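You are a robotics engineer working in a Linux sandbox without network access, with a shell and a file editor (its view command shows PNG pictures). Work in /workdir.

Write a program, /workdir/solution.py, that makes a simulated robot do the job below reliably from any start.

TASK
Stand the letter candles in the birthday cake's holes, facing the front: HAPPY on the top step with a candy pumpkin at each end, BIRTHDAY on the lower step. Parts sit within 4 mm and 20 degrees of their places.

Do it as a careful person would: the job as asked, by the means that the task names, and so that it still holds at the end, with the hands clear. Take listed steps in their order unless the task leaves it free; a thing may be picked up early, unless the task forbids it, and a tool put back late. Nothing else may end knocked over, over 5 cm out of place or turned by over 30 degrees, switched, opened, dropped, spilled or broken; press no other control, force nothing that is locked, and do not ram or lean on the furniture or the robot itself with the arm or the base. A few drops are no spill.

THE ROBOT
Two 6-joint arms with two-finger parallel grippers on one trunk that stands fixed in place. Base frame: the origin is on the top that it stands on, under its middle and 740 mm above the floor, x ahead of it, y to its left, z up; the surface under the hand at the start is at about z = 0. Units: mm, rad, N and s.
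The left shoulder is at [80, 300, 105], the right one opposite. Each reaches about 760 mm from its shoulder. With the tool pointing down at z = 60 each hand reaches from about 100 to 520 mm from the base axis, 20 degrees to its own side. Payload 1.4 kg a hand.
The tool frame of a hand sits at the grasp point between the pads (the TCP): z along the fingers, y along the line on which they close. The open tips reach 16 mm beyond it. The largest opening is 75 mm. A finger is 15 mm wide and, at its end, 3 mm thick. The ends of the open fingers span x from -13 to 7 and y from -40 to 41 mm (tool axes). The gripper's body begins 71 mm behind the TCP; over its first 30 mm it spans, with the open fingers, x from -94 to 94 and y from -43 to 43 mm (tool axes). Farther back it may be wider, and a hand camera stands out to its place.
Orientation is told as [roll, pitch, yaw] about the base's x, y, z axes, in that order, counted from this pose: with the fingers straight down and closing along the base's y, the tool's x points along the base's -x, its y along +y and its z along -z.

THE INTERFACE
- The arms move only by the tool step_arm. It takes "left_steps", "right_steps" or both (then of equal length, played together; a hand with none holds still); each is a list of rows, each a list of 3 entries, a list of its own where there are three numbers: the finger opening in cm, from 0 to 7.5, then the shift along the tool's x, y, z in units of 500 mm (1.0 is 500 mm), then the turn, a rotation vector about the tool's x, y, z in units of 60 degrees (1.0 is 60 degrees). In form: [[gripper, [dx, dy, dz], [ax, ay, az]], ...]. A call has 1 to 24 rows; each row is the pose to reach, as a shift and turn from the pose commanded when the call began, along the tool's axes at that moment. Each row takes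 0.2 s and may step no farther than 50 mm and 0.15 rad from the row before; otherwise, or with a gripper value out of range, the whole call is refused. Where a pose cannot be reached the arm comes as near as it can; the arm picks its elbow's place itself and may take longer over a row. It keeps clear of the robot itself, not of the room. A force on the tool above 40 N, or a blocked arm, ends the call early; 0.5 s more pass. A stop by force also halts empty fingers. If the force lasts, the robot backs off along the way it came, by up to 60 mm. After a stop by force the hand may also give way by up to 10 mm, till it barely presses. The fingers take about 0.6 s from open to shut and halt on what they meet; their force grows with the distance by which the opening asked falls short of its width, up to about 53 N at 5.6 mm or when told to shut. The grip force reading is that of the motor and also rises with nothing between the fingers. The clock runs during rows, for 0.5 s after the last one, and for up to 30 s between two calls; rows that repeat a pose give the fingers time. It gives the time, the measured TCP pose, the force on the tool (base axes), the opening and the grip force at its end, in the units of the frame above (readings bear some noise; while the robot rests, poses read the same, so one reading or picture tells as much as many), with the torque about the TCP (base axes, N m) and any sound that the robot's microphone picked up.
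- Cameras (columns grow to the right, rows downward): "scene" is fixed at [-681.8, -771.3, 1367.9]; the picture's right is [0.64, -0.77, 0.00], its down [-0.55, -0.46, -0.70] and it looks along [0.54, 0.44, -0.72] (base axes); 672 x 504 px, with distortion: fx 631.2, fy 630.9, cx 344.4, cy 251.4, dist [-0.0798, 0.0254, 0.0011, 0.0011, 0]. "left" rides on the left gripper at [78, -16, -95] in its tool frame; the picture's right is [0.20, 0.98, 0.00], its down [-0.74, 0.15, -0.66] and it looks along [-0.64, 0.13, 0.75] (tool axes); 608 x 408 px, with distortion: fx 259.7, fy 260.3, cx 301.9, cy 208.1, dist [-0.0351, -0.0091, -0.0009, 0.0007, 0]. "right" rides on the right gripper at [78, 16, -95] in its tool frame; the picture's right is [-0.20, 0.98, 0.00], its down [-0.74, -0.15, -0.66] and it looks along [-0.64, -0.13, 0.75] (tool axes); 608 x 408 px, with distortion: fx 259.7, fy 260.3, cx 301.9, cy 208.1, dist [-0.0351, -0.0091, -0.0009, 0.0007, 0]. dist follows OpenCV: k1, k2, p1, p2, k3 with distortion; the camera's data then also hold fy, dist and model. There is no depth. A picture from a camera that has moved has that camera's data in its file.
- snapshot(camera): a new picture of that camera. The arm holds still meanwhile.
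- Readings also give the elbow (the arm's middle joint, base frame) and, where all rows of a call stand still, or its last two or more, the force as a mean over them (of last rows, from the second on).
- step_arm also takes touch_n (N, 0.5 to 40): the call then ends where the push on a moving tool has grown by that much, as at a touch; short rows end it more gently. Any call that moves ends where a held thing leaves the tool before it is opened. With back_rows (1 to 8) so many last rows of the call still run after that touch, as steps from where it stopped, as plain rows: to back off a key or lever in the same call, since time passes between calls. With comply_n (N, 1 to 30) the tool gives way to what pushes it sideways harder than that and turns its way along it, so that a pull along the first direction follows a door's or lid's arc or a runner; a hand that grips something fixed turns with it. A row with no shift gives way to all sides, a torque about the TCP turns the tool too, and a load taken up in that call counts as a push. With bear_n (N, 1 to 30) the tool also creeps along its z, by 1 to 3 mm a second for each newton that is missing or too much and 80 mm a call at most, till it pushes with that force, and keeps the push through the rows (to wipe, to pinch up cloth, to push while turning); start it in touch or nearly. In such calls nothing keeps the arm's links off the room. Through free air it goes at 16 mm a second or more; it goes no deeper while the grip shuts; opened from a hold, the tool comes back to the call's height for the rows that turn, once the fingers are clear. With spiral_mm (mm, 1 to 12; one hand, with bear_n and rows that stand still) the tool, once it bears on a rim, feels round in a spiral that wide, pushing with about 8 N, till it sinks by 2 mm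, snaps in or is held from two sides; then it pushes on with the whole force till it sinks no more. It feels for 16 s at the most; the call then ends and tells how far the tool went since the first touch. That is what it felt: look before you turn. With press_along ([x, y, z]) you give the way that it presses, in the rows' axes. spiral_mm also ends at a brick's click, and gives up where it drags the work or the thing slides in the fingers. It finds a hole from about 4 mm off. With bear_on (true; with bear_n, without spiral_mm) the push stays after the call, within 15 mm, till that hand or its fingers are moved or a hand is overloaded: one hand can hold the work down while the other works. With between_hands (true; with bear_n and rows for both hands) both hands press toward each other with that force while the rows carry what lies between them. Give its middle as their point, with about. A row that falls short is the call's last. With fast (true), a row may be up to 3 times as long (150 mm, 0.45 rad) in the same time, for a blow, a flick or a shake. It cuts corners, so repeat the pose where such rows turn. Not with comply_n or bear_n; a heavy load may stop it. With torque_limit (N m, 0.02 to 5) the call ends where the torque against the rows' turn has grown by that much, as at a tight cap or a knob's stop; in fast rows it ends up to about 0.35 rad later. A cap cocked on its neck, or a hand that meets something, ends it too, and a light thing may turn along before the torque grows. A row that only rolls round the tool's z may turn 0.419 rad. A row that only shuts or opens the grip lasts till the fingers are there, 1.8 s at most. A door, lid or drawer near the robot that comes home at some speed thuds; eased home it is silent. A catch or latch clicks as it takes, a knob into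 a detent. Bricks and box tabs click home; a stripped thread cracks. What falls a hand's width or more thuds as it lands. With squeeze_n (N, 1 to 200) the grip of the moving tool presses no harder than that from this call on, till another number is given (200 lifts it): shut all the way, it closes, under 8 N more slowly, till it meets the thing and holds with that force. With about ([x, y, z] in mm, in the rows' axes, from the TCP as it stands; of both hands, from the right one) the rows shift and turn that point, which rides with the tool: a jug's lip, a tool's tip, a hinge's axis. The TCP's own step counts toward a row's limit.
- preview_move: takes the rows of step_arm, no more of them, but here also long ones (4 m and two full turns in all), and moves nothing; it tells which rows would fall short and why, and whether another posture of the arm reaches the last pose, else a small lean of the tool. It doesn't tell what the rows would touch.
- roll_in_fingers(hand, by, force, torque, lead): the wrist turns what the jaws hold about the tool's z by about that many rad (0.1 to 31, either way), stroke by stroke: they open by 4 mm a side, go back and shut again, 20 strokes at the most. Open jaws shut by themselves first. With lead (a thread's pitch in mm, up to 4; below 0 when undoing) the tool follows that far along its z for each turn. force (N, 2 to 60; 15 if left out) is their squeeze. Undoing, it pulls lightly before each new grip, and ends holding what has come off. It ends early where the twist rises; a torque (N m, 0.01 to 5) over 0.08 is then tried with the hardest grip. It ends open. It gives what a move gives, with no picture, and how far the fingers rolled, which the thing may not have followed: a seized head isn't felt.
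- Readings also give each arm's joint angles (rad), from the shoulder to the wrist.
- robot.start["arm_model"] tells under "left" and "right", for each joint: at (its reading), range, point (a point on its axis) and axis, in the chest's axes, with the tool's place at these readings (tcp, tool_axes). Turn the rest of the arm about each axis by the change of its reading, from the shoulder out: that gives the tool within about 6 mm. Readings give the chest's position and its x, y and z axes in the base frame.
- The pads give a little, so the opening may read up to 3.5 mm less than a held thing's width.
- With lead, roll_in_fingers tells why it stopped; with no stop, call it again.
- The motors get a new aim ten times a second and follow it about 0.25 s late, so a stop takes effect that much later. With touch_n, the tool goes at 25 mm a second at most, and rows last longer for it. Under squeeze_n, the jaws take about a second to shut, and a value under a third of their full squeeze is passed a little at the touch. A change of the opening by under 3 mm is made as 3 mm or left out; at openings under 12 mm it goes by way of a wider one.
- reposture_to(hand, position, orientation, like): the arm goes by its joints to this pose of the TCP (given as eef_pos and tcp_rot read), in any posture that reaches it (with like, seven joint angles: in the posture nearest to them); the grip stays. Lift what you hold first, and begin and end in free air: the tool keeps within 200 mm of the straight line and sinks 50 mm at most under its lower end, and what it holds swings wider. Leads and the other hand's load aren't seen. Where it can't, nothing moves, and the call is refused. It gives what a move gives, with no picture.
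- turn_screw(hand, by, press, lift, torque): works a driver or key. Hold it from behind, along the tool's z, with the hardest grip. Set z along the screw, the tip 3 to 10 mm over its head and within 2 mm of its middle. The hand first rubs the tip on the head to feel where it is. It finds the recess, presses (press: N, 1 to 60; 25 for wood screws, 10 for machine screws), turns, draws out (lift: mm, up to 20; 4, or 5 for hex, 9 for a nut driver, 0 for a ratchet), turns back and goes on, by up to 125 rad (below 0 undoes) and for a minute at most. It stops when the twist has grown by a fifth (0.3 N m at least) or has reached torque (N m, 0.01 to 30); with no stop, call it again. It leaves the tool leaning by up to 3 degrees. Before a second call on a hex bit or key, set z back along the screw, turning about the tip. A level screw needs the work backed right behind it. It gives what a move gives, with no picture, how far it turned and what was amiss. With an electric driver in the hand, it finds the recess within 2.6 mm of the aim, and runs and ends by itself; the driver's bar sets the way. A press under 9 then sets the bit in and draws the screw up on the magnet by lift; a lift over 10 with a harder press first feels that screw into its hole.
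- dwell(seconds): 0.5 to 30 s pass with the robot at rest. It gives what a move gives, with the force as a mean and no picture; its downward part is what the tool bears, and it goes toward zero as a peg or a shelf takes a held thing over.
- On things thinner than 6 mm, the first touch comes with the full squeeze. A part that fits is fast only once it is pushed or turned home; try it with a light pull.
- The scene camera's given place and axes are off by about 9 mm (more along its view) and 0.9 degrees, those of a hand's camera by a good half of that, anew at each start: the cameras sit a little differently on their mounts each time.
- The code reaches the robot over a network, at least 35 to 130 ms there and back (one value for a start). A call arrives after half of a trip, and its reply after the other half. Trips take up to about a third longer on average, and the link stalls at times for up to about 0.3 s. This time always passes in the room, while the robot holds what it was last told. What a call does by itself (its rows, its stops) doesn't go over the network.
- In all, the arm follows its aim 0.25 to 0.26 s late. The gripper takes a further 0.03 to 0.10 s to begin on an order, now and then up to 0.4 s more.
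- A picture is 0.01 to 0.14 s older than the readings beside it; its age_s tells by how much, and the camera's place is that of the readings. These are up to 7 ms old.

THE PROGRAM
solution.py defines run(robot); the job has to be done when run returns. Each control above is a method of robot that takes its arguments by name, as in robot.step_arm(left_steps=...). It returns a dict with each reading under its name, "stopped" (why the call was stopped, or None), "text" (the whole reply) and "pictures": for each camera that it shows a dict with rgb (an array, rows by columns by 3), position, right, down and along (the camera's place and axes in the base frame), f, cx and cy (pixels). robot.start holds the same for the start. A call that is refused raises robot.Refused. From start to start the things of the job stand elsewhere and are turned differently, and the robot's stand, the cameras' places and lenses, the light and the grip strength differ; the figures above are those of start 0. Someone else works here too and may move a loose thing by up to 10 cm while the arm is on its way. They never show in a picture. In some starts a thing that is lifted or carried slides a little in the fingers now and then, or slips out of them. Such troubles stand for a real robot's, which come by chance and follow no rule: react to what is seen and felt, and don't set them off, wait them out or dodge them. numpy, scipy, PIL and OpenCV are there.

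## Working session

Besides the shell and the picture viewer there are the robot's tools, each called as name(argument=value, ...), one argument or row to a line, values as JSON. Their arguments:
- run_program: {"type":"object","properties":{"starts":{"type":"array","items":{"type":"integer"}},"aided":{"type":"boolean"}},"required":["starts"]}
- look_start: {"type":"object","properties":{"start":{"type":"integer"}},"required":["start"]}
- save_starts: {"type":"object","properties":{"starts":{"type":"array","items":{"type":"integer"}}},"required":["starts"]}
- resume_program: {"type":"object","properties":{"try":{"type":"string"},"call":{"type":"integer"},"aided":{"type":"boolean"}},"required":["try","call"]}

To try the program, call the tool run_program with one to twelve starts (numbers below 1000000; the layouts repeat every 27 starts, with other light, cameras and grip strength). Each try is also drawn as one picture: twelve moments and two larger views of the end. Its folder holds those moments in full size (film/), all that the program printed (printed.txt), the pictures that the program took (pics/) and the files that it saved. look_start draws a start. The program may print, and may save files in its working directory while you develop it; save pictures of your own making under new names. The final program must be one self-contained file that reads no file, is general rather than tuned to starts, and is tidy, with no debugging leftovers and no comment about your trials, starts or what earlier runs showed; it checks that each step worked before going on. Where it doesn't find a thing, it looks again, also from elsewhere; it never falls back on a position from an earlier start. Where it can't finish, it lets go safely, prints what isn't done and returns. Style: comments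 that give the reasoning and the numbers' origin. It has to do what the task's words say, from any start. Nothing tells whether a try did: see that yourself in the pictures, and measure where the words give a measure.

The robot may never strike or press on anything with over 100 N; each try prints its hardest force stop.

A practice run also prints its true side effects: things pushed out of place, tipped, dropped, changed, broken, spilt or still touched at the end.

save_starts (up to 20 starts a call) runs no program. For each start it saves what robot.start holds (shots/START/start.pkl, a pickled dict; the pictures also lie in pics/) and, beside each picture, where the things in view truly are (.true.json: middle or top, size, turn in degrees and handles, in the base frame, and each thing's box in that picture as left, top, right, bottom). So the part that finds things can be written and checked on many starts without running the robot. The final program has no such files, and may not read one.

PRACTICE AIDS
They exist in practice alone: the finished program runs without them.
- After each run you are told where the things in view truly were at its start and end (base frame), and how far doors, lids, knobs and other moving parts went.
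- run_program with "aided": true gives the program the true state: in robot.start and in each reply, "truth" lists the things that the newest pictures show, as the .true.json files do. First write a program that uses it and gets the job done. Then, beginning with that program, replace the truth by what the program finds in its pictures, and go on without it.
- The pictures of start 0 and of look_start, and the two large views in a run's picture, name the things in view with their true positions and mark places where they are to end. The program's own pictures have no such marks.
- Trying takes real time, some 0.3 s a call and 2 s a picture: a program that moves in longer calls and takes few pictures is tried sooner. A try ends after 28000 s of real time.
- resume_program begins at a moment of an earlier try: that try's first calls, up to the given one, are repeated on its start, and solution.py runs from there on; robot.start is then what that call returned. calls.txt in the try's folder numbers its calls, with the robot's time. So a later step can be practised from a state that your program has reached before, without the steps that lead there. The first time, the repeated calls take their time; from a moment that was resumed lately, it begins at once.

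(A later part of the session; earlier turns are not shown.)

```bash
cd /workdir; cat src/10_geom.py src/20_solid.py src/30_picture.py
```

```text
import functools
import itertools
import math

import cv2
import numpy as np
from scipy import ndimage
from scipy.spatial import ConvexHull

# --------------------------------------------------------------------------------------
# Poses: 4 x 4 matrices, mm and rad
# --------------------------------------------------------------------------------------

DOWN = np.diag([-1.0, 1.0, -1.0])  # tool axes at roll = pitch = yaw = 0
DEG = math.pi / 180


def rot(v):
    return cv2.Rodrigues(np.asarray(v, float))[0]


def rotvec(R):
    sine = 0.5 * np.array([R[2, 1] - R[1, 2], R[0, 2] - R[2, 0], R[1, 0] - R[0, 1]])
    if np.trace(R) > 2.99:  # OpenCV rounds very small turns to nothing
        return sine * (1 + sine @ sine / 6)
    return cv2.Rodrigues(np.ascontiguousarray(R))[0].ravel()


def pose(R=None, p=(0, 0, 0)):
    T = np.eye(4)
    if R is not None:
        T[:3, :3] = R
    T[:3, 3] = p
    return T


def upright(x, y, yaw, z=0.0):
    return pose(rot([0, 0, yaw]), (x, y, z))


def inv(T):
    return pose(T[:3, :3].T, -T[:3, :3].T @ T[:3, 3])


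def apply(T, P):
    return np.asarray(P, float) @ T[:3, :3].T + T[:3, 3]


def nudge(x):
    """The small motion given as six numbers: shift, then rotation vector."""
    return pose(rot(x[3:]), x[:3])


def six(T):
    return np.r_[T[:3, 3], rotvec(T[:3, :3])]


def skew(v):
    return np.array([[0, -v[2], v[1]], [v[2], 0, -v[0]], [-v[1], v[0], 0]])


def adjoint(T):
    """Carries small motions (six numbers) from the frame T to its parent frame."""
    A = np.zeros((6, 6))
    A[:3, :3] = A[3:, 3:] = T[:3, :3]
    A[:3, 3:] = skew(T[:3, 3]) @ T[:3, :3]
    return A


def raised(T, dz):
    return pose(p=(0, 0, dz)) @ T


def yaw_of(T):
    return math.atan2(T[1, 0], T[0, 0])


def wrap(a):
    return (a + math.pi) % (2 * math.pi) - math.pi


def level(T):
    """The same place and yaw, standing on the table."""
    return upright(T[0, 3], T[1, 3], yaw_of(T))


def read_pose(reply, hand):
    roll, pitch, yaw = reply[hand + "_tcp_rot"]
    R = rot([0, 0, yaw]) @ rot([0, pitch, 0]) @ rot([roll, 0, 0]) @ DOWN
    return pose(R, reply[hand + "_eef_pos"])


class Kinematics:
    """Closed form for the arm in arm_model: a turret, three parallel pitch joints, and a
    sideways and a rolling wrist joint whose axes meet in the point called the wrist."""

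    def __init__(self, model, chest):
        used = [0, 1, 3, 4, 5, 6]  # the third of the seven listed joints is a dummy
        point = np.array(model["point"])[used] + chest
        axis = np.array(model["axis"])[used]
        self.base = point[0, :2]
        self.offset = np.linalg.norm(point[1, :2] - self.base)
        self.height = point[1, 2]
        self.upper = np.linalg.norm(point[2] - point[1])
        self.fore = np.linalg.norm(point[3] - point[2])
        wrist = point[5] + axis[5] * ((point[4] - point[5]) @ axis[5])
        self.drop = np.linalg.norm(wrist - point[3])
        u, _, vt = np.linalg.svd(np.array(model["tool_axes"]).T)
        tool = pose(u @ vt, np.array(model["tcp"]) + chest)
        self.wrist = apply(inv(tool), wrist) * [1, 0, 1]
        # The angles here count about +z, +y, +y, +y, +x, +z of the unturned arm; the
        # model's ranges are carried over to them.
        here = self.angles(tool)
        sense = np.sign(np.sum(axis * self.chain(here)[2], axis=1))
        room = np.array(model["range"])[used] - np.array(model["at"])[used, None]
        self.low, self.high = np.sort(here[:, None] + sense[:, None] * room, axis=1).T

    def angles(self, T):
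        """Joint angles for a tool pose, elbow up; None beyond the arm's length."""
        wrist = apply(T, self.wrist)
        dx, dy = wrist[:2] - self.base
        M = rot([0, 0, -math.atan2(dy, dx)]) @ T[:3, :3] @ DOWN
        return self.posture(wrist, math.atan2(M[0, 2], M[2, 2]),
                            -math.asin(max(-1, min(1, M[1, 2]))), math.atan2(M[1, 0], M[1, 1]))

    def posture(self, wrist, pitch, sideways, roll):
        dx, dy = wrist[:2] - self.base
        r = math.hypot(dx, dy) - self.offset + self.drop * math.sin(pitch)
        z = wrist[2] - self.height + self.drop * math.cos(pitch)
        c = (r * r + z * z - self.upper ** 2 - self.fore ** 2) / (2 * self.upper * self.fore)
        if abs(c) >= 1:
            return None
        elbow = math.acos(c)
        shoulder = math.atan2(r, z) - math.atan2(self.fore * math.sin(elbow), self.upper + self.fore * c)
        return np.array([math.atan2(dy, dx), shoulder, elbow, pitch - shoulder - elbow, sideways, roll])

    def between(self, a, b, count):
        """Postures from a to b that take the wrist along a straight line."""
        ends = [np.r_[self.chain(q)[1][-1], q[1:4].sum(), q[4:]] for q in (a, b)]
        path = []
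        for t in np.linspace(0, 1, count):
            x = (1 - t) * ends[0] + t * ends[1]
            q = self.posture(x[:3], *x[3:])
            path.append(np.clip((1 - t) * a + t * b if q is None else q,
                                np.minimum(self.low + 0.1, np.minimum(a, b)),
                                np.maximum(self.high - 0.1, np.maximum(a, b))))

    def chain(self, q):
        """The tool pose, and a point on each joint's axis with that axis."""
        turret = rot([0, 0, q[0]])
        out, side, up = turret.T
        pitch = q[1] + q[2] + q[3]
        base = np.r_[self.base, 0]
        shoulder = base + self.offset * out + self.height * up
        elbow = shoulder + self.upper * (math.sin(q[1]) * out + math.cos(q[1]) * up)
        bend = elbow + self.fore * (math.sin(q[1] + q[2]) * out + math.cos(q[1] + q[2]) * up)
        wrist = bend - self.drop * (math.sin(pitch) * out + math.cos(pitch) * up)
        R4 = turret @ rot([0, pitch, 0])
        R5 = R4 @ rot([q[4], 0, 0])
        R = R5 @ rot([0, 0, q[5]]) @ DOWN
        return (pose(R, wrist - R @ self.wrist), np.array([base, shoulder, elbow, bend, wrist, wrist]),
                np.array([up, side, side, side, R4[:, 0], R5[:, 2]]))

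    def tool(self, q):
        return self.chain(q)[0]

    def radius(self, q):
        """Of the wrist from the turret's axis. Near that axis the turret can't follow the tool."""
        upper, fore, hand = np.sin(np.cumsum(q[1:4]))
        return self.offset + self.upper * upper + self.fore * fore - self.drop * hand

    def spare(self, q):
        """How far the posture is from a joint's end, the stretched elbow or the turret's axis, in rad."""
        if q is None:
            return -1.0
        return min((q - self.low).min(), (self.high - q).min(), 0.4 * (q[2] - 0.25), (self.radius(q) - 50) / 300)


# --------------------------------------------------------------------------------------
# Convex solids: they give outlines to look for, hide things, and stand in the way
# --------------------------------------------------------------------------------------

class Shape:
    """A union of convex solids, each given by points that it spans. step is the spacing of
    the points on its edges."""

    def __init__(self, solids, step):
        hulls = [ConvexHull(np.asarray(points, float)) for points in solids]
        self.solids = [hull.points[hull.vertices] for hull in hulls]
        planes = [np.unique(hull.equations.round(4), axis=0) for hull in hulls]
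        most = max(map(len, planes))
        self.planes = np.array([np.resize(rows, (most, 4)) for rows in planes])
        edges = np.array([row for hull in hulls for row in self.edge_points(hull, step)])
        self.edges = edges[self.distance(edges[:, 0]) > -0.05]
        self.points = np.concatenate(self.solids + [self.edges[:, 0]])

    @staticmethod
    def edge_points(hull, step):
        """Gives: a point on an edge, the edge's direction, and the normals of its two faces."""
        for face, others in enumerate(hull.neighbors):
            for k, other in enumerate(others):
                first, second = hull.equations[[face, other], :3]
                if other > face and first @ second < 0.9999:
                    a, b = hull.points[np.delete(hull.simplices[face], k)]
                    length = np.linalg.norm(b - a)
                    count = max(1, round(length / step))
                    for i in range(count):
                        yield a + (b - a) * (i + 0.5) / count, (b - a) / length, first, second

    def distance(self, P):
        """Distance of points from the shape: below 0 inside, a little short off its edges."""
        return (self.planes[..., :3] @ P.T + self.planes[..., 3:]).max(axis=1).min(axis=0)

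    def crossed(self, eye, P, grow=0.0):
        """Which of the lines from eye to the points P pass through the shape."""
        start = (self.planes[..., :3] @ eye + self.planes[..., 3] - grow)[..., None]
        rate = self.planes[..., :3] @ (P - eye).T
        rate[np.abs(rate) < 1e-9] = 1e-9
        at = -start / rate
        enter = np.where(rate < 0, at, 0).max(axis=1)
        leave = np.where(rate > 0, at, 1).min(axis=1)
        return (np.maximum(enter, 0) < np.minimum(leave, 1)).any(axis=0)

    def creases(self, eye):
        """All edges that are turned toward eye: (points, along, outward)."""
        P, along, first, second = self.edges.transpose(1, 0, 2)
        shown = np.maximum(np.sum((eye - P) * first, axis=1), np.sum((eye - P) * second, axis=1)) > 0
        return P[shown], along[shown], (first + second)[shown]

    def outline(self, eye, clear):
        """The outline as seen from eye, where at least clear mm of background show beside it."""
        P, along, first, second = self.edges.transpose(1, 0, 2)
        rim = np.sum((eye - P) * first, axis=1) * np.sum((eye - P) * second, axis=1) < 0
        P, along, outward = P[rim], along[rim], (first + second)[rim]
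        across = np.cross(along, P - eye)
        across *= (np.sign(np.sum(across * outward, axis=1)) / np.linalg.norm(across, axis=1))[:, None]
        covered = np.zeros(len(P), bool)
        for offset in (0.1, clear):
            covered |= self.crossed(eye, eye + 3 * (P + offset * across - eye))
        return P[~covered], along[~covered], across[~covered]


def box(xs, ys, zs):
    return np.array([(x, y, z) for x in xs for y in ys for z in zs], float)


def circle(count):
    a = np.arange(count) * 2 * math.pi / count
    return np.c_[np.cos(a), np.sin(a), np.zeros(count)]


def turned(profile, count):
    """The solid with these (radius, height) round the z axis."""
    return np.concatenate([radius * circle(count) + (0, 0, z) for radius, z in profile])


def slab(half_x, y0, y1, radius, zs):
    """A box with rounded upright edges."""
    rim = radius * circle(8)
    centres = [(x, y, z) for x in (radius - half_x, half_x - radius) for y in (y0 + radius, y1 - radius) for z in zs]
    return np.concatenate([rim + centre for centre in centres])


def border(half_x, y0, y1, radius, z, step):
    """Points round a level rectangle with rounded corners: (points, along, outward)."""
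    points, outward = [], []
    centres = np.array([(half_x - radius, y1 - radius, z), (radius - half_x, y1 - radius, z),
                        (radius - half_x, y0 + radius, z), (half_x - radius, y0 + radius, z)])
    for k, centre in enumerate(centres):
        outward.append(circle(8)[2 * k + 1])
        points.append(centre + radius * outward[-1])
        side, run = circle(4)[(k + 1) % 4], centres[(k + 1) % 4] - centre
        count = round(np.linalg.norm(run) / step)
        outward += [side] * count
        points += [centre + radius * side + run * (i + 0.5) / count for i in range(count)]
    return np.array(points), np.cross((0, 0, 1), outward), np.array(outward)


def hidden(eye, P, things, grow=0.0):
    """Which points are hidden from eye by things, given as (pose, shape)."""
    out = np.zeros(len(P), bool)
    for T, thing in things:
        back = inv(T)
        out |= thing.crossed(apply(back, eye), apply(back, P), grow)
    return out


# --------------------------------------------------------------------------------------
# Pictures, and fitting the pose of a known shape to their edges
# --------------------------------------------------------------------------------------

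# Colours as log(red/green), log(blue/green) and log(green), the first two counted from
# the gripper's grey: their middle and their scatter, measured on the things themselves.
COLOURS = {
    "grey": ((0.00, 0.02, 5.1), (0.06, 0.06, 0.45)),
    "dark": ((0.00, 0.00, 3.6), (0.08, 0.08, 0.45)),
    "cream": ((0.02, -0.14, 5.3), (0.06, 0.06, 0.30)),
    "wood": ((0.21, -0.33, 4.85), (0.07, 0.07, 0.33)),
    "stripe": ((0.42, -0.50, 4.0), (0.08, 0.10, 0.30)),
    "gold": ((0.24, -0.82, 4.75), (0.09, 0.16, 0.35)),
    "orange": ((0.61, -1.05, 4.6), (0.12, 0.25, 0.38)),
    "yellow": ((0.25, -1.60, 4.9), (0.10, 0.40, 0.35)),
    "brown": ((0.36, -0.28, 4.15), (0.08, 0.09, 0.33)),
    "red": ((1.00, -0.22, 3.9), (0.20, 0.13, 0.38)),
    "pink": ((0.62, 0.31, 4.45), (0.13, 0.10, 0.38)),
    "purple": ((0.44, 0.67, 4.1), (0.12, 0.16, 0.38)),
    "blue": ((-0.38, 0.46, 4.4), (0.15, 0.12, 0.38)),
    "teal": ((-0.80, -0.02, 4.65), (0.25, 0.12, 0.38)),
    "green": ((-0.66, -0.61, 4.55), (0.22, 0.14, 0.42)),
}


def chroma(rgb):
    light = np.log(rgb + 8)  # the 8 keeps the grain of dark pixels from swinging the ratios
    return np.stack([light[..., 0] - light[..., 1], light[..., 2] - light[..., 1], light[..., 1]], -1)


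class Picture:
    def __init__(self, data):
        self.rgb = np.asarray(data["rgb"], np.float32)
        self.size = np.array(self.rgb.shape[1::-1])
        self.focal = np.array([data["f"], data["fy"]])
        self.centre = np.array([data["cx"], data["cy"]])
        self.dist = np.array(data["dist"], float)
        u, _, vt = np.linalg.svd(np.array([data["right"], data["down"], data["along"]]).T)
        self.read = pose(u @ vt, data["position"])  # where the robot takes the camera to be
        # The colour cast shows on the gripper's grey body, in the middle of the picture's lower edge.
        self.cast = np.median(chroma(self.rgb[-70:, 200:-200]), axis=(0, 1))[:2]

    def features(self):
        """For each colour, how likely each pixel is to be of it."""
        colour = chroma(cv2.GaussianBlur(self.rgb, (0, 0), 0.6))
        colour[..., :2] -= self.cast
        odds = {}
        for name, (middle, scatter) in COLOURS.items():
            off = cv2.transform(colour, np.c_[np.eye(3), -np.array(middle)] / np.array(scatter)[:, None])
            odds[name] = (1 + cv2.transform(off * off, np.ones((1, 3))) / 4) ** -3
        total = sum(odds.values())
        features = {name: value / total for name, value in odds.items()}
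        features["brown"] += features["stripe"]  # the T, in its shades, spans both
        features["timber"] = features["wood"] + features["brown"]  # wood, lit or shaded
        features["shade"] = -0.8 * colour[..., 2]
        features["ring"] = 0.8 * (colour[..., 0] - colour[..., 1] - colour[..., 2])
        return features

    def grain(self):
        """The direction of any edge, light to dark or dark to light, as the cosine and sine of twice
        its normal's angle. It fades off the edge's middle, and at steps as low as the noise (0.02)."""
        dy, dx = np.gradient(chroma(cv2.GaussianBlur(self.rgb, (0, 0), 0.7)) * np.float32((2, 2, 1)), axis=(0, 1))
        xx, yy, xy = ((a * b).sum(axis=-1) for a, b in ((dx, dx), (dy, dy), (dx, dy)))
        return np.dstack([xx - yy, 2 * xy]) / (ndimage.maximum_filter(xx + yy, 3)[..., None] + 0.02 ** 2)

    def normals(self, T, P, along, outward):
        """Of edge points: their pixels, their motion, and the way across each edge, outward."""
        uv, J = self.motion(T, P)
        across = np.einsum("nij,nj->ni", J[..., :3], along)[:, ::-1] * (1, -1)
        sense = np.sign(np.einsum("ni,nij,nj->n", across, J[..., :3], outward))
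        return uv, J, across * (sense / (np.linalg.norm(across, axis=1) + 1e-9))[:, None]

    def px(self, P):
        """Pixels of points given in the camera's frame."""
        xy = P[..., :2] / np.maximum(P[..., 2:], 1e-3)
        x, y = xy[..., 0], xy[..., 1]
        r = np.minimum(x * x + y * y, 3.0)  # the lens model folds back beyond the picture's corners
        k1, k2, p1, p2, k3 = self.dist
        gain = 1 + r * (k1 + r * (k2 + r * k3))
        bent = np.stack([x * gain + 2 * p1 * x * y + p2 * (r + 2 * x * x),
                         y * gain + 2 * p2 * x * y + p1 * (r + 2 * y * y)], -1)
        return bent * self.focal + self.centre

    def rays(self, uv):
        xy = (np.asarray(uv, float) - self.centre) / self.focal
        for _ in range(8):
            xy = xy + (uv - self.px(np.c_[xy, np.ones(len(xy))])) / self.focal
        return np.c_[xy, np.ones(len(xy))]

    def shows(self, P, margin=4):
        uv = self.px(P)
        return (P[..., 2] > 20) & np.all((uv > margin) & (uv < self.size - margin), axis=-1)

    def motion(self, T, P):
        """How the pixels of a thing's points P move with a small motion of the thing."""
        uv = self.px(apply(T, P))
        shifts = np.stack([self.px(apply(T, P + 0.01 * e)) - uv for e in np.eye(3)], -1) / 0.01
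        return uv, np.concatenate([shifts, np.cross(P[:, None], shifts)], -1)


def sample(image, uv):
    """The image at a table of pixels (rows x columns x 2)."""
    return cv2.remap(image, uv.astype(np.float32), None, cv2.INTER_LINEAR, borderMode=cv2.BORDER_REPLICATE)


def find_edges(picture, uv, across, feature, reach):
    """Looks from each pixel uv up to reach pixels along and against across for the place
    where the feature falls. Gives how far off that place is, and the height of the fall."""
    s = np.arange(-reach - 3, reach + 3.01, 0.5)
    line = uv[:, None] + s[:, None] * across[:, None]
    beside = across[:, None, ::-1] * (1, -1)
    colours, value = (sum(sample(image, line + k * beside) for k in (-1, 0, 1)) / 3
                      for image in (picture.rgb, picture.features[feature]))
    fall = -5 * ndimage.gaussian_filter1d(value, 2, axis=1, order=1)
    fall[:, :5] = fall[:, -5:] = -1
    i, k = np.arange(len(uv)), (fall * np.exp(-0.4 * (s / reach) ** 2)).argmax(axis=1)
    height = fall[i, k]
    # A feature is not linear in the light, so it would shift a blurred edge. The exact
    # place is the steepest point of the mix between the colours on the two sides.
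    contrast = colours[i, np.maximum(k - 5, 0)] - colours[i, np.minimum(k + 5, len(s) - 1)]
    fall = -ndimage.gaussian_filter1d(np.einsum("nsc,nc->ns", colours, contrast), 1.4, axis=1, order=1)
    near = np.abs(np.arange(len(s)) - k[:, None]) <= 3
    k = np.where(near, fall, -np.inf).argmax(axis=1).clip(1, len(s) - 2)
    before, top, after = fall[i, k - 1], fall[i, k], fall[i, k + 1]
    return s[k] + 0.25 * np.clip((before - after) / (before - 2 * top + after - 1e-9), -2, 2), height


class Fit:
    """The pose T of a thing in the camera's frame, from a guess with the covariance spread.

    edges(T) lists what shows at the pose T, in the thing's frame, as groups of: points on
    edges, their directions, the way out of the thing, and a feature that falls that way.
    info and pull are what the picture alone says: its cost is x'(info)x - 2(pull)'x for a
    small motion x of T. seen counts the edge points in view, met those found in place."""

    def __init__(self, picture, guess, spread, edges):
        self.T, self.info, self.pull = guess, np.zeros((6, 6)), np.zeros(6)
        self.seen = self.met = 0
        self.prior, self.moved = np.linalg.inv(spread), np.zeros(6)
        reach, last_rounds = None, 2
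        while last_rounds:
            groups = self.in_view(picture, edges)
            if not groups:
                self.seen = self.met = 0
                return
            J = np.concatenate([group[0] for group in groups])
            if reach is None:
                reach = np.clip(2.5 * np.sqrt(np.percentile(np.sum(J @ spread * J, axis=1), 80)), 3, 26)
            found = [find_edges(picture, *group[1:], reach) for group in groups]
            offset, height = (np.concatenate(column) for column in zip(*found))
            self.improve(guess, J, offset, np.clip(height / 0.2 - 0.5, 0, 1), reach / 5)
            last_rounds -= reach == 3
            reach = max(3, 0.6 * reach)

    def in_view(self, picture, edges):
        groups = []
        for P, along, outward, feature in edges(self.T):
            keep = picture.shows(apply(self.T, P))
            if keep.any():
                uv, J, across = picture.normals(self.T, P[keep], along[keep], outward[keep])
                groups.append((np.einsum("ni,nij->nj", across, J), uv, across, feature))
        return groups

    def improve(self, guess, J, offset, sure, tolerance):
        """A robust least-squares step; the tolerance (pixels) narrows as it goes."""
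        step = np.zeros(6)
        for slack in (4, 2, 1.5, 1, 1):
            weight = sure / (1 + ((offset - J @ step) / (slack * tolerance)) ** 2) ** 2 / tolerance ** 2
            self.info = J.T @ (J * weight[:, None])
            step = np.linalg.solve(self.info + self.prior, J.T @ (weight * offset) - self.prior @ self.moved)
        self.T = self.T @ nudge(step)
        self.moved = six(inv(guess) @ self.T)
        self.left = offset - J @ step
        self.pull = J.T @ (weight * self.left)
        self.hits = (sure > 0.3) & (np.abs(self.left) < 0.8)
        self.seen, self.met = len(offset), int(self.hits.sum())

    @property
    def share(self):
        return self.met / max(self.seen, 1)

    @property
    def merit(self):
        return 2 * self.met - self.seen

    @property
    def spread(self):
        return np.linalg.inv(self.info + self.prior)
```

```bash
cd /workdir; cat src/40_models.py src/60_arm.py
```

```text
# --------------------------------------------------------------------------------------
# The shapes of the things, measured in close pictures. Each stands at z = 0 with its
# x along its rows of holes (the way the words read) and its y toward its back.
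# --------------------------------------------------------------------------------------

UP = np.array([0.0, 0.0, 1.0])


def select(group, keep):
    return tuple(column[keep] for column in group[:3]) + group[3:]


def facing(eye, P, outward):
    """The cosine between each outward direction and the way to eye."""
    return np.sum((eye - P) * outward, axis=1) / np.linalg.norm(eye - P, axis=1)


def plate_outline(eye, rim, foot):
    """The outline of a plate: its top edge on the far sides, its foot on the near ones."""
    P, along, outward = rim
    P = P.copy()
    P[facing(eye, P, outward) > 0, 2] = foot
    return P, along, outward


def rings(holes, radius):
    outward = np.tile(circle(8), (len(holes), 1))
    return np.repeat(holes, 8, axis=0) + radius * outward, np.cross(UP, outward), outward


class Cake:
    name = "cake"
    turn = 2 * math.pi  # the turn after which it looks the same
    height = 153.0  # with candles on it
    seat = 4.0  # its holes are 18 mm deep, so a part's foot rests that far above the icing
    holes = np.array([(34 * (i - 3), 42, 104) for i in range(7)]
                     + [(34 * (i - 3.5), -44, 58) for i in range(8)], float)
    tiers = Shape([slab(130, 5, 79, 12, (58, 104)), slab(147.5, -90, 90, 12, (6, 58))], 1000)
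    shape = Shape(tiers.solids + [box((-160, 160), (-105, 105), (0, 6.5))], 15)
    stripes = [border(130, 5, 79, 12, 84.3, 8), border(147.5, -90, 90, 12, 38, 8)]  # their upper edges
    board = border(159.8, -104.7, 104.7, 4, 6.7, 10)
    # For the search: colour, height, (half length, front, back) of an area, and its weight
    areas = [("gold", 6, (160, -105, 105), 3), ("gold", 6, (140, -85, 85), -3), ("gold", 6, (185, -130, 130), -1),
             ("stripe", 24, (156, -99, 99), 3), ("stripe", 24, (138, -81, 81), -3),
             ("stripe", 72, (139, -4, 88), 3), ("stripe", 72, (121, 14, 70), -3),
             ("cream", 104, (130, 5, 79), 0.4), ("cream", 58, (147, -90, 0), 0.4)]

    @classmethod
    def edges(cls, eye, free):
        groups = []
        for P, along, outward in cls.stripes:
            groups.append(select((P, along, np.tile(UP, (len(P), 1)), "stripe"), facing(eye, P, outward) > 0.3))
        board = plate_outline(eye, cls.board, 1.3)
        groups.append(select(board + ("gold",), ~cls.tiers.crossed(eye, board[0], 3)))
        ring = rings(cls.holes[free], 5.4)
        groups.append(select(ring + ("ring",), ~cls.tiers.crossed(eye, ring[0] + 4 * UP, 3)))
        return groups


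class Block:
    name = "block"
    turn = math.pi
    height, seat = 73.0, 0.0
    holes = np.array([(x, y, 28) for y in (-40, 40) for x in (-84, -28, 28, 84)], float)
    shape = Shape([slab(120, -75, 75, 8, (0, 28))], 15)
    rim = border(120, -74.8, 74.8, 8.3, 28, 7)
    areas = [("wood", 14, (124, -79, 79), 2.5), ("wood", 14, (155, -110, 110), -1.5)]

    @classmethod
    def edges(cls, eye, free):
        return [plate_outline(eye, cls.rim, 0) + ("timber",),
                rings(cls.holes[free], 2.75) + ("shade",)]


def bowl(top, bottom, straight, widest):
    a = np.linspace(0, math.pi, 7)
    arc = np.c_[straight + (widest - straight) * np.sin(a), (top + bottom + (top - bottom) * np.cos(a)) / 2]
    return [(-8.8, top), *arc, (-8.8, bottom)]


def stroke(a, b):
    """A stroke of a letter: 4.4 mm wide with round ends, 9 mm thick, cut off by the foot."""
    a, b = np.array(a, float), np.array(b, float)
    along = (b - a) / np.linalg.norm(b - a)
    rim = 2.2 * circle(8)[:, :2] @ np.array([along, (-along[1], along[0])])
    return [(x, y, max(z, 4)) for x, z in np.r_[a + rim, b + rim] for y in (-4.5, 4.5)]


SPIKE = 22.0  # its length under each part
TIP = np.array([0.0, 0.0, -SPIKE])
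POINT = Shape([np.r_[turned([(1.5, 0), (1.5, 4 - SPIKE)], 8), turned([(0.4, -SPIKE)], 8)]], 1.5)
FOOT = Shape([box((-11, 11), (-4.5, 4.5), (0, 4))], 1.5)
CARRIED = Shape([np.r_[box((-12, 12), (-8, 8), (0, 40)), [TIP]]], 1000)  # about the room that any part takes


class Letter:
    thickness = 9.0
    middle = np.array([0.0, 0.0, 21.0])  # where the pads take it
    pale = [POINT, FOOT]
    bulk = Shape([box((-11, 11), (-4.5, 4.5), (0, 40)), box((-9, 9), (-0.5, 0.5), (40, 45))], 12)  # with wicks

    def __init__(self, name, colour, symmetric, *lines):
        self.name, self.symmetric = name, symmetric
        self.pieces = [(Shape([stroke(a, b) for line in lines for a, b in zip(line, line[1:])], 1.7), colour)]


class Pumpkin:
    name, symmetric = "pumpkin", True
    thickness = 26.0
    middle = np.array([0.0, 0.0, 11.5])
    pale = [POINT]
    bulk = Shape([turned([(8, 0), (13.5, 6), (13.5, 15), (3, 27)], 8)], 30)
    body = turned([(r, 10.6 + side * z) for side in (1, -1)
                   for r, z in ((13, 1.8), (12.3, 5), (10.7, 7.6), (8.2, 9.4), (4, 10.6))], 20)
    pieces = [(Shape([body], 2), "orange"), (Shape([turned([(2.5, 21), (1.8, 27)], 8)], 1.5), "green")]


STEM = [(-8.8, 4), (-8.8, 37.8)]
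KINDS = {kind.name: kind for kind in (
    Letter("H", "red", True, STEM, [(8.8, 4), (8.8, 37.8)], [(-8.8, 22.3), (8.8, 22.3)]),
    Letter("A", "blue", True, [(-8.8, 4), (0, 37.8), (8.8, 4)], [(-5, 18), (5, 18)]),
    Letter("P", "green", False, STEM, bowl(37.8, 21, 1, 8.8)),
    Letter("Y", "purple", True, [(0, 4), (0, 22)], [(-8.8, 37.8), (0, 22), (8.8, 37.8)]),
    Letter("B", "pink", False, STEM, bowl(37.8, 23, 0, 6.8), bowl(23, 7, 1.5, 8.8)),
    Letter("I", "teal", True, [(0, 7), (0, 37.8)], [(-5, 7), (5, 7)], [(-5, 37.8), (5, 37.8)]),
    Letter("R", "yellow", False, STEM, bowl(37.8, 22, 1, 8.4), [(-0.5, 22), (8.8, 4)]),
    Letter("T", "brown", True, [(0, 4), (0, 37.8)], [(-8.8, 37.8), (8.8, 37.8)]),
    Letter("D", "orange", False, STEM, bowl(37.8, 7, -2, 8.8)),
    Pumpkin)}

# What belongs in each of the cake's holes, and the order that the card behind it shows:
# HAPPY, the pumpkins, BIRTHDAY.
WANTED = ["pumpkin", *"HAPPY", "pumpkin", *"BIRTHDAY"]
ORDER = [1, 2, 3, 4, 5, 0, 6, *range(7, 15)]


@functools.cache
def gripper(opening):
    """The fingers and their carriage in the tool frame. A finger is a pyramid with an upright
    face toward the camera and a back that slants away at 43 degrees."""
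    tip = [(6, 0, 16.3), (6, 2.9, 16.1), (-4.5, 0, 16.4), (-4.5, 1.5, 16.1)]
    kink = [(6, 0, -10.7), (6, 7.7, -10.7), (-30, 0, -10.7), (-30, 3, -10.7)]
    root = [(x, y, z) for x in (6, -63) for y in (0, 24) for z in (-48, -71) if (x, y, z) != (-63, 24, -48)]
    fingers = [[(x, side * (opening / 2 + y), z) for x, y, z in corners]
               for side in (1, -1) for corners in (tip + kink, kink + root)]
    return Shape(fingers + [box((-94, 6), (-43, 43), (-101, -62))], 1000)


@functools.cache
def hand(opening, side):
    """The same with the camera (a 28 mm cube on a stalk) and the wrist's motors."""
    camera = box((59, 97), (-16 * side - 16, -16 * side + 16), (-114, -76))
    stalk = np.r_[camera[::2], box((0, 0), (-10, 10), (-160, -130))]
    return Shape(gripper(opening).solids + [camera, stalk, box((-84, 0), (-40, 40), (-200, -101))], 40)


@functools.cache
def limb(length):
    """A link of an arm along z, with the motors at its ends."""
    return Shape([turned([(30, -45), (52, -20), (52, length + 20), (30, length + 45)], 8)], 40)


def finger_edges(opening):
    """Points on the fingers' outlines in the tool frame: (points, along, outward, feature)."""
    lines = [((6, 2.93, 16.09), (6, 7.68, -10.69), (0, 1, 0), 8),
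             ((6, 7.68, -10.69), (6, 23.02, -47.42), (0, 1, 0), 10),
             ((-4.49, 0, 16.39), (-18.45, 0.24, 1.81), (0, -1, 0), 8),
             ((-18.45, 0.24, 1.81), (-48.25, 2.35, -31.1), (0, -1, 0), 8),
             ((6, 0.4, 16.09), (6, 1.9, 16.09), (0, 0, 1), 3),
             ((4.5, 0.1, 16.13), (-3.5, 0.1, 16.36), (0, 0, 1), 4)]
    rows = []
    for a, b, outward, count in lines:
        a, run = np.add(a, (0, opening / 2, 0)), np.subtract(b, a)
        for side in (1, -1):
            rows += [np.array([a + t * run, run, outward]) * (1, side, 1) for t in np.linspace(0.1, 0.9, count)]
    return (*np.array(rows).transpose(1, 0, 2), "shade")


# --------------------------------------------------------------------------------------
# An arm: moving it, and what is known of its errors
# --------------------------------------------------------------------------------------

SQUEEZE = 20  # N: some hundred times a candle's weight
MOST_LEAD = np.repeat([10, 2.5 * DEG], 3)  # twice what friction holds back


class Blocked(Exception):
    """A move was stopped by force or fell short."""


class Arm:
    def __init__(self, robot, name):
        self.robot, self.name = robot, name
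        self.kin = Kinematics(robot.start["arm_model"][name], np.array(robot.start["chest position"]))
        self.side = 1 if name == "left" else -1
        self.note(robot.start)
        self.given_mount = inv(self.read) @ Picture(robot.start["pictures"][name]).read
        self.errors = np.zeros(15)  # offsets of six joints and of the camera, and three joints' sag
        self.opening = self.width
        self.aim = self.read  # the commanded pose
        self.lead = np.zeros(6)  # how far the command runs ahead of where the tool is to be
        self.held = None
        self.other = None  # the second arm
        self.casts = []

    def note(self, reply):
        self.read = read_pose(reply, self.name)
        self.width = reply[self.name + "_width"]
        self.force = np.array(reply[self.name + "_force"])

    @property
    def mount(self):
        return self.given_mount @ nudge(self.errors[6:12])

    @staticmethod
    def loads(q):
        """The weight's lever on the shoulder, the elbow and the wrist's bend, each about 1."""
        upper, fore, hand = np.sin(np.cumsum(q[1:4]))
        return np.array([upper + 0.7 * fore - 0.3 * hand, fore - 0.5 * hand, -hand])

    def offsets(self, q):
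        return self.errors[:6] + np.r_[0, self.errors[12:] * self.loads(q), 0, 0]

    def true_angles(self):
        q = self.kin.angles(self.read)
        return q + self.offsets(q)

    def tool(self):
        return self.kin.tool(self.true_angles())

    def as_read(self, q):
        """The readings at which the joints truly stand at q."""
        return q - self.offsets(q - self.offsets(q))

    def spare(self, T):
        """The room that the joints have left at a tool pose; their ends go by their readings."""
        q = self.kin.angles(T)
        return -1.0 if q is None else self.kin.spare(q - self.offsets(q))

    def body(self, q):
        """The upper arm, the forearm, the hand and its load in a posture, as (pose, shape)."""
        tool, points, axes = self.kin.chain(q)
        solids = []
        for a, b in zip(points[1:3], points[2:4]):
            length = np.linalg.norm(b - a)
            along = (b - a) / length
            solids.append((pose(np.c_[np.cross(axes[1], along), axes[1], along], a), limb(round(length))))
        solids.append((tool, hand(round(self.opening), self.side)))
        return solids + [(tool @ part.local, CARRIED) for part in [self.held] if part]

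    def send(self, poses, rest=0, **options):
        """Commands one row for each pose, and rest more that stand still."""
        poses = list(poses) + [poses[-1]] * rest
        for first in range(0, len(poses), 24):
            steps = [six(inv(self.aim) @ T) for T in poses[first:first + 24]]
            rows = [[min(self.opening / 10, 7.5), (x[:3] / 500).tolist(), (x[3:] / (60 * DEG)).tolist()]
                    for x in steps]
            reply = self.robot.step_arm(**{self.name + "_steps": rows}, **options)
            self.note(reply)
            self.aim = self.aim @ nudge(steps[-1])
            if reply["stopped"] or "out of reach" in reply["text"]:
                self.anchor()
                raise Blocked(f"the {self.name} arm was stopped: {reply['stopped'] or 'out of reach'}")

    def follow(self, path):
        """Goes along a finely spaced list of postures, in rows of up to 35 mm and 0.11 rad."""
        poses = [self.kin.tool(self.as_read(q)) for q in path]
        rows = [self.aim]
        for here, ahead in zip(poses, poses[1:]):
            step = six(inv(rows[-1]) @ ahead)
            if np.linalg.norm(step[:3]) > 35 or np.linalg.norm(step[3:]) > 0.11:
                rows.append(here)
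        self.lead = np.zeros(6)
        self.send(rows[1:] + poses[-1:], rest=2)

    def steer(self, goal, point, tolerance, tries=4):
        """Goes straight to a pose nearby. Friction leaves the tool some millimetres off, so a share
        of what is missing is added to the command until a point of the tool is within tolerance.
        Gives that point's miss in the base frame."""
        q = self.kin.angles(goal)
        if self.spare(goal) < -0.02:
            raise Blocked(f"the {self.name} arm can't reach")
        wanted = self.kin.tool(self.as_read(q)) @ pose(p=point)
        for _ in range(tries):
            command = pose(rot(self.lead[3:]) @ wanted[:3, :3], wanted[:3, 3] + self.lead[:3]) @ pose(p=-point)
            way = six(inv(self.aim) @ command)
            count = math.ceil(max(np.linalg.norm(way[:3]) / 12, np.linalg.norm(way[3:]) / 0.07, 1))
            self.send([self.aim @ nudge(way * (k + 1) / count) for k in range(count)], rest=1)
            got = self.read @ pose(p=point)
            miss = np.r_[wanted[:3, 3] - got[:3, 3], rotvec(wanted[:3, :3] @ got[:3, :3].T)]
            self.lead += miss * np.repeat([0.6, 0.4], 3)  # higher gains overshoot where a joint breaks loose
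            self.lead = np.clip(self.lead, -MOST_LEAD, MOST_LEAD)
            if np.linalg.norm(miss[:2]) < tolerance and abs(miss[2]) < tolerance + 1:
                break
        return miss[:3]

    def fingers(self, opening):
        self.opening = opening
        self.send([self.aim], rest=1, squeeze_n=SQUEEZE)

    def anchor(self):
        """Rows count from the commanded pose, which is never reported: this sets it anew."""
        R = self.read[:3, :3] @ DOWN
        turn = [math.atan2(R[2, 1], R[2, 2]), -math.asin(R[2, 0]), math.atan2(R[1, 0], R[0, 0])]
        self.aim, self.lead = self.read, np.zeros(6)
        self.note(self.robot.reposture_to(hand=self.name, position=self.read[:3, 3].tolist(), orientation=turn))

    def look(self):
        return View(self, self.robot.snapshot(camera=self.name)["pictures"][self.name])


class View(Picture):
    """A picture from a hand, with the arm's posture and the things that were found in it."""

    def __init__(self, arm, data):
        super().__init__(data)
        self.arm, self.opening = arm, round(min(arm.width, 75))
        self.angles = arm.kin.angles(self.read @ inv(arm.given_mount))
        self.other_arm = arm.other.body(arm.other.true_angles())
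        self.found = {}
        arm.casts.append(self.cast)
        self.cast = np.median(arm.casts[:5], axis=0)  # in later, closer views the gripper mirrors the things

    @property
    def camera(self):
        return self.arm.kin.tool(self.angles + self.arm.offsets(self.angles)) @ self.arm.mount

    def pose_of(self, thing):
        return self.found[thing].T if thing in self.found else inv(self.camera) @ thing.pose

    def silhouette(self, T, shape, corner, size):
        """Draws a shape into the part of the picture with that corner and size."""
        mask = np.zeros(4 * size[::-1], np.float32)  # four times as fine, as OpenCV fills a little wide
        for solid in shape.solids:
            uv = np.round(4 * (self.px(apply(T, solid)) - corner) + 1.5).astype(np.int32)
            cv2.fillConvexPoly(mask, cv2.convexHull(uv), 1.0)
        return cv2.resize(mask, tuple(size), interpolation=cv2.INTER_AREA)
```

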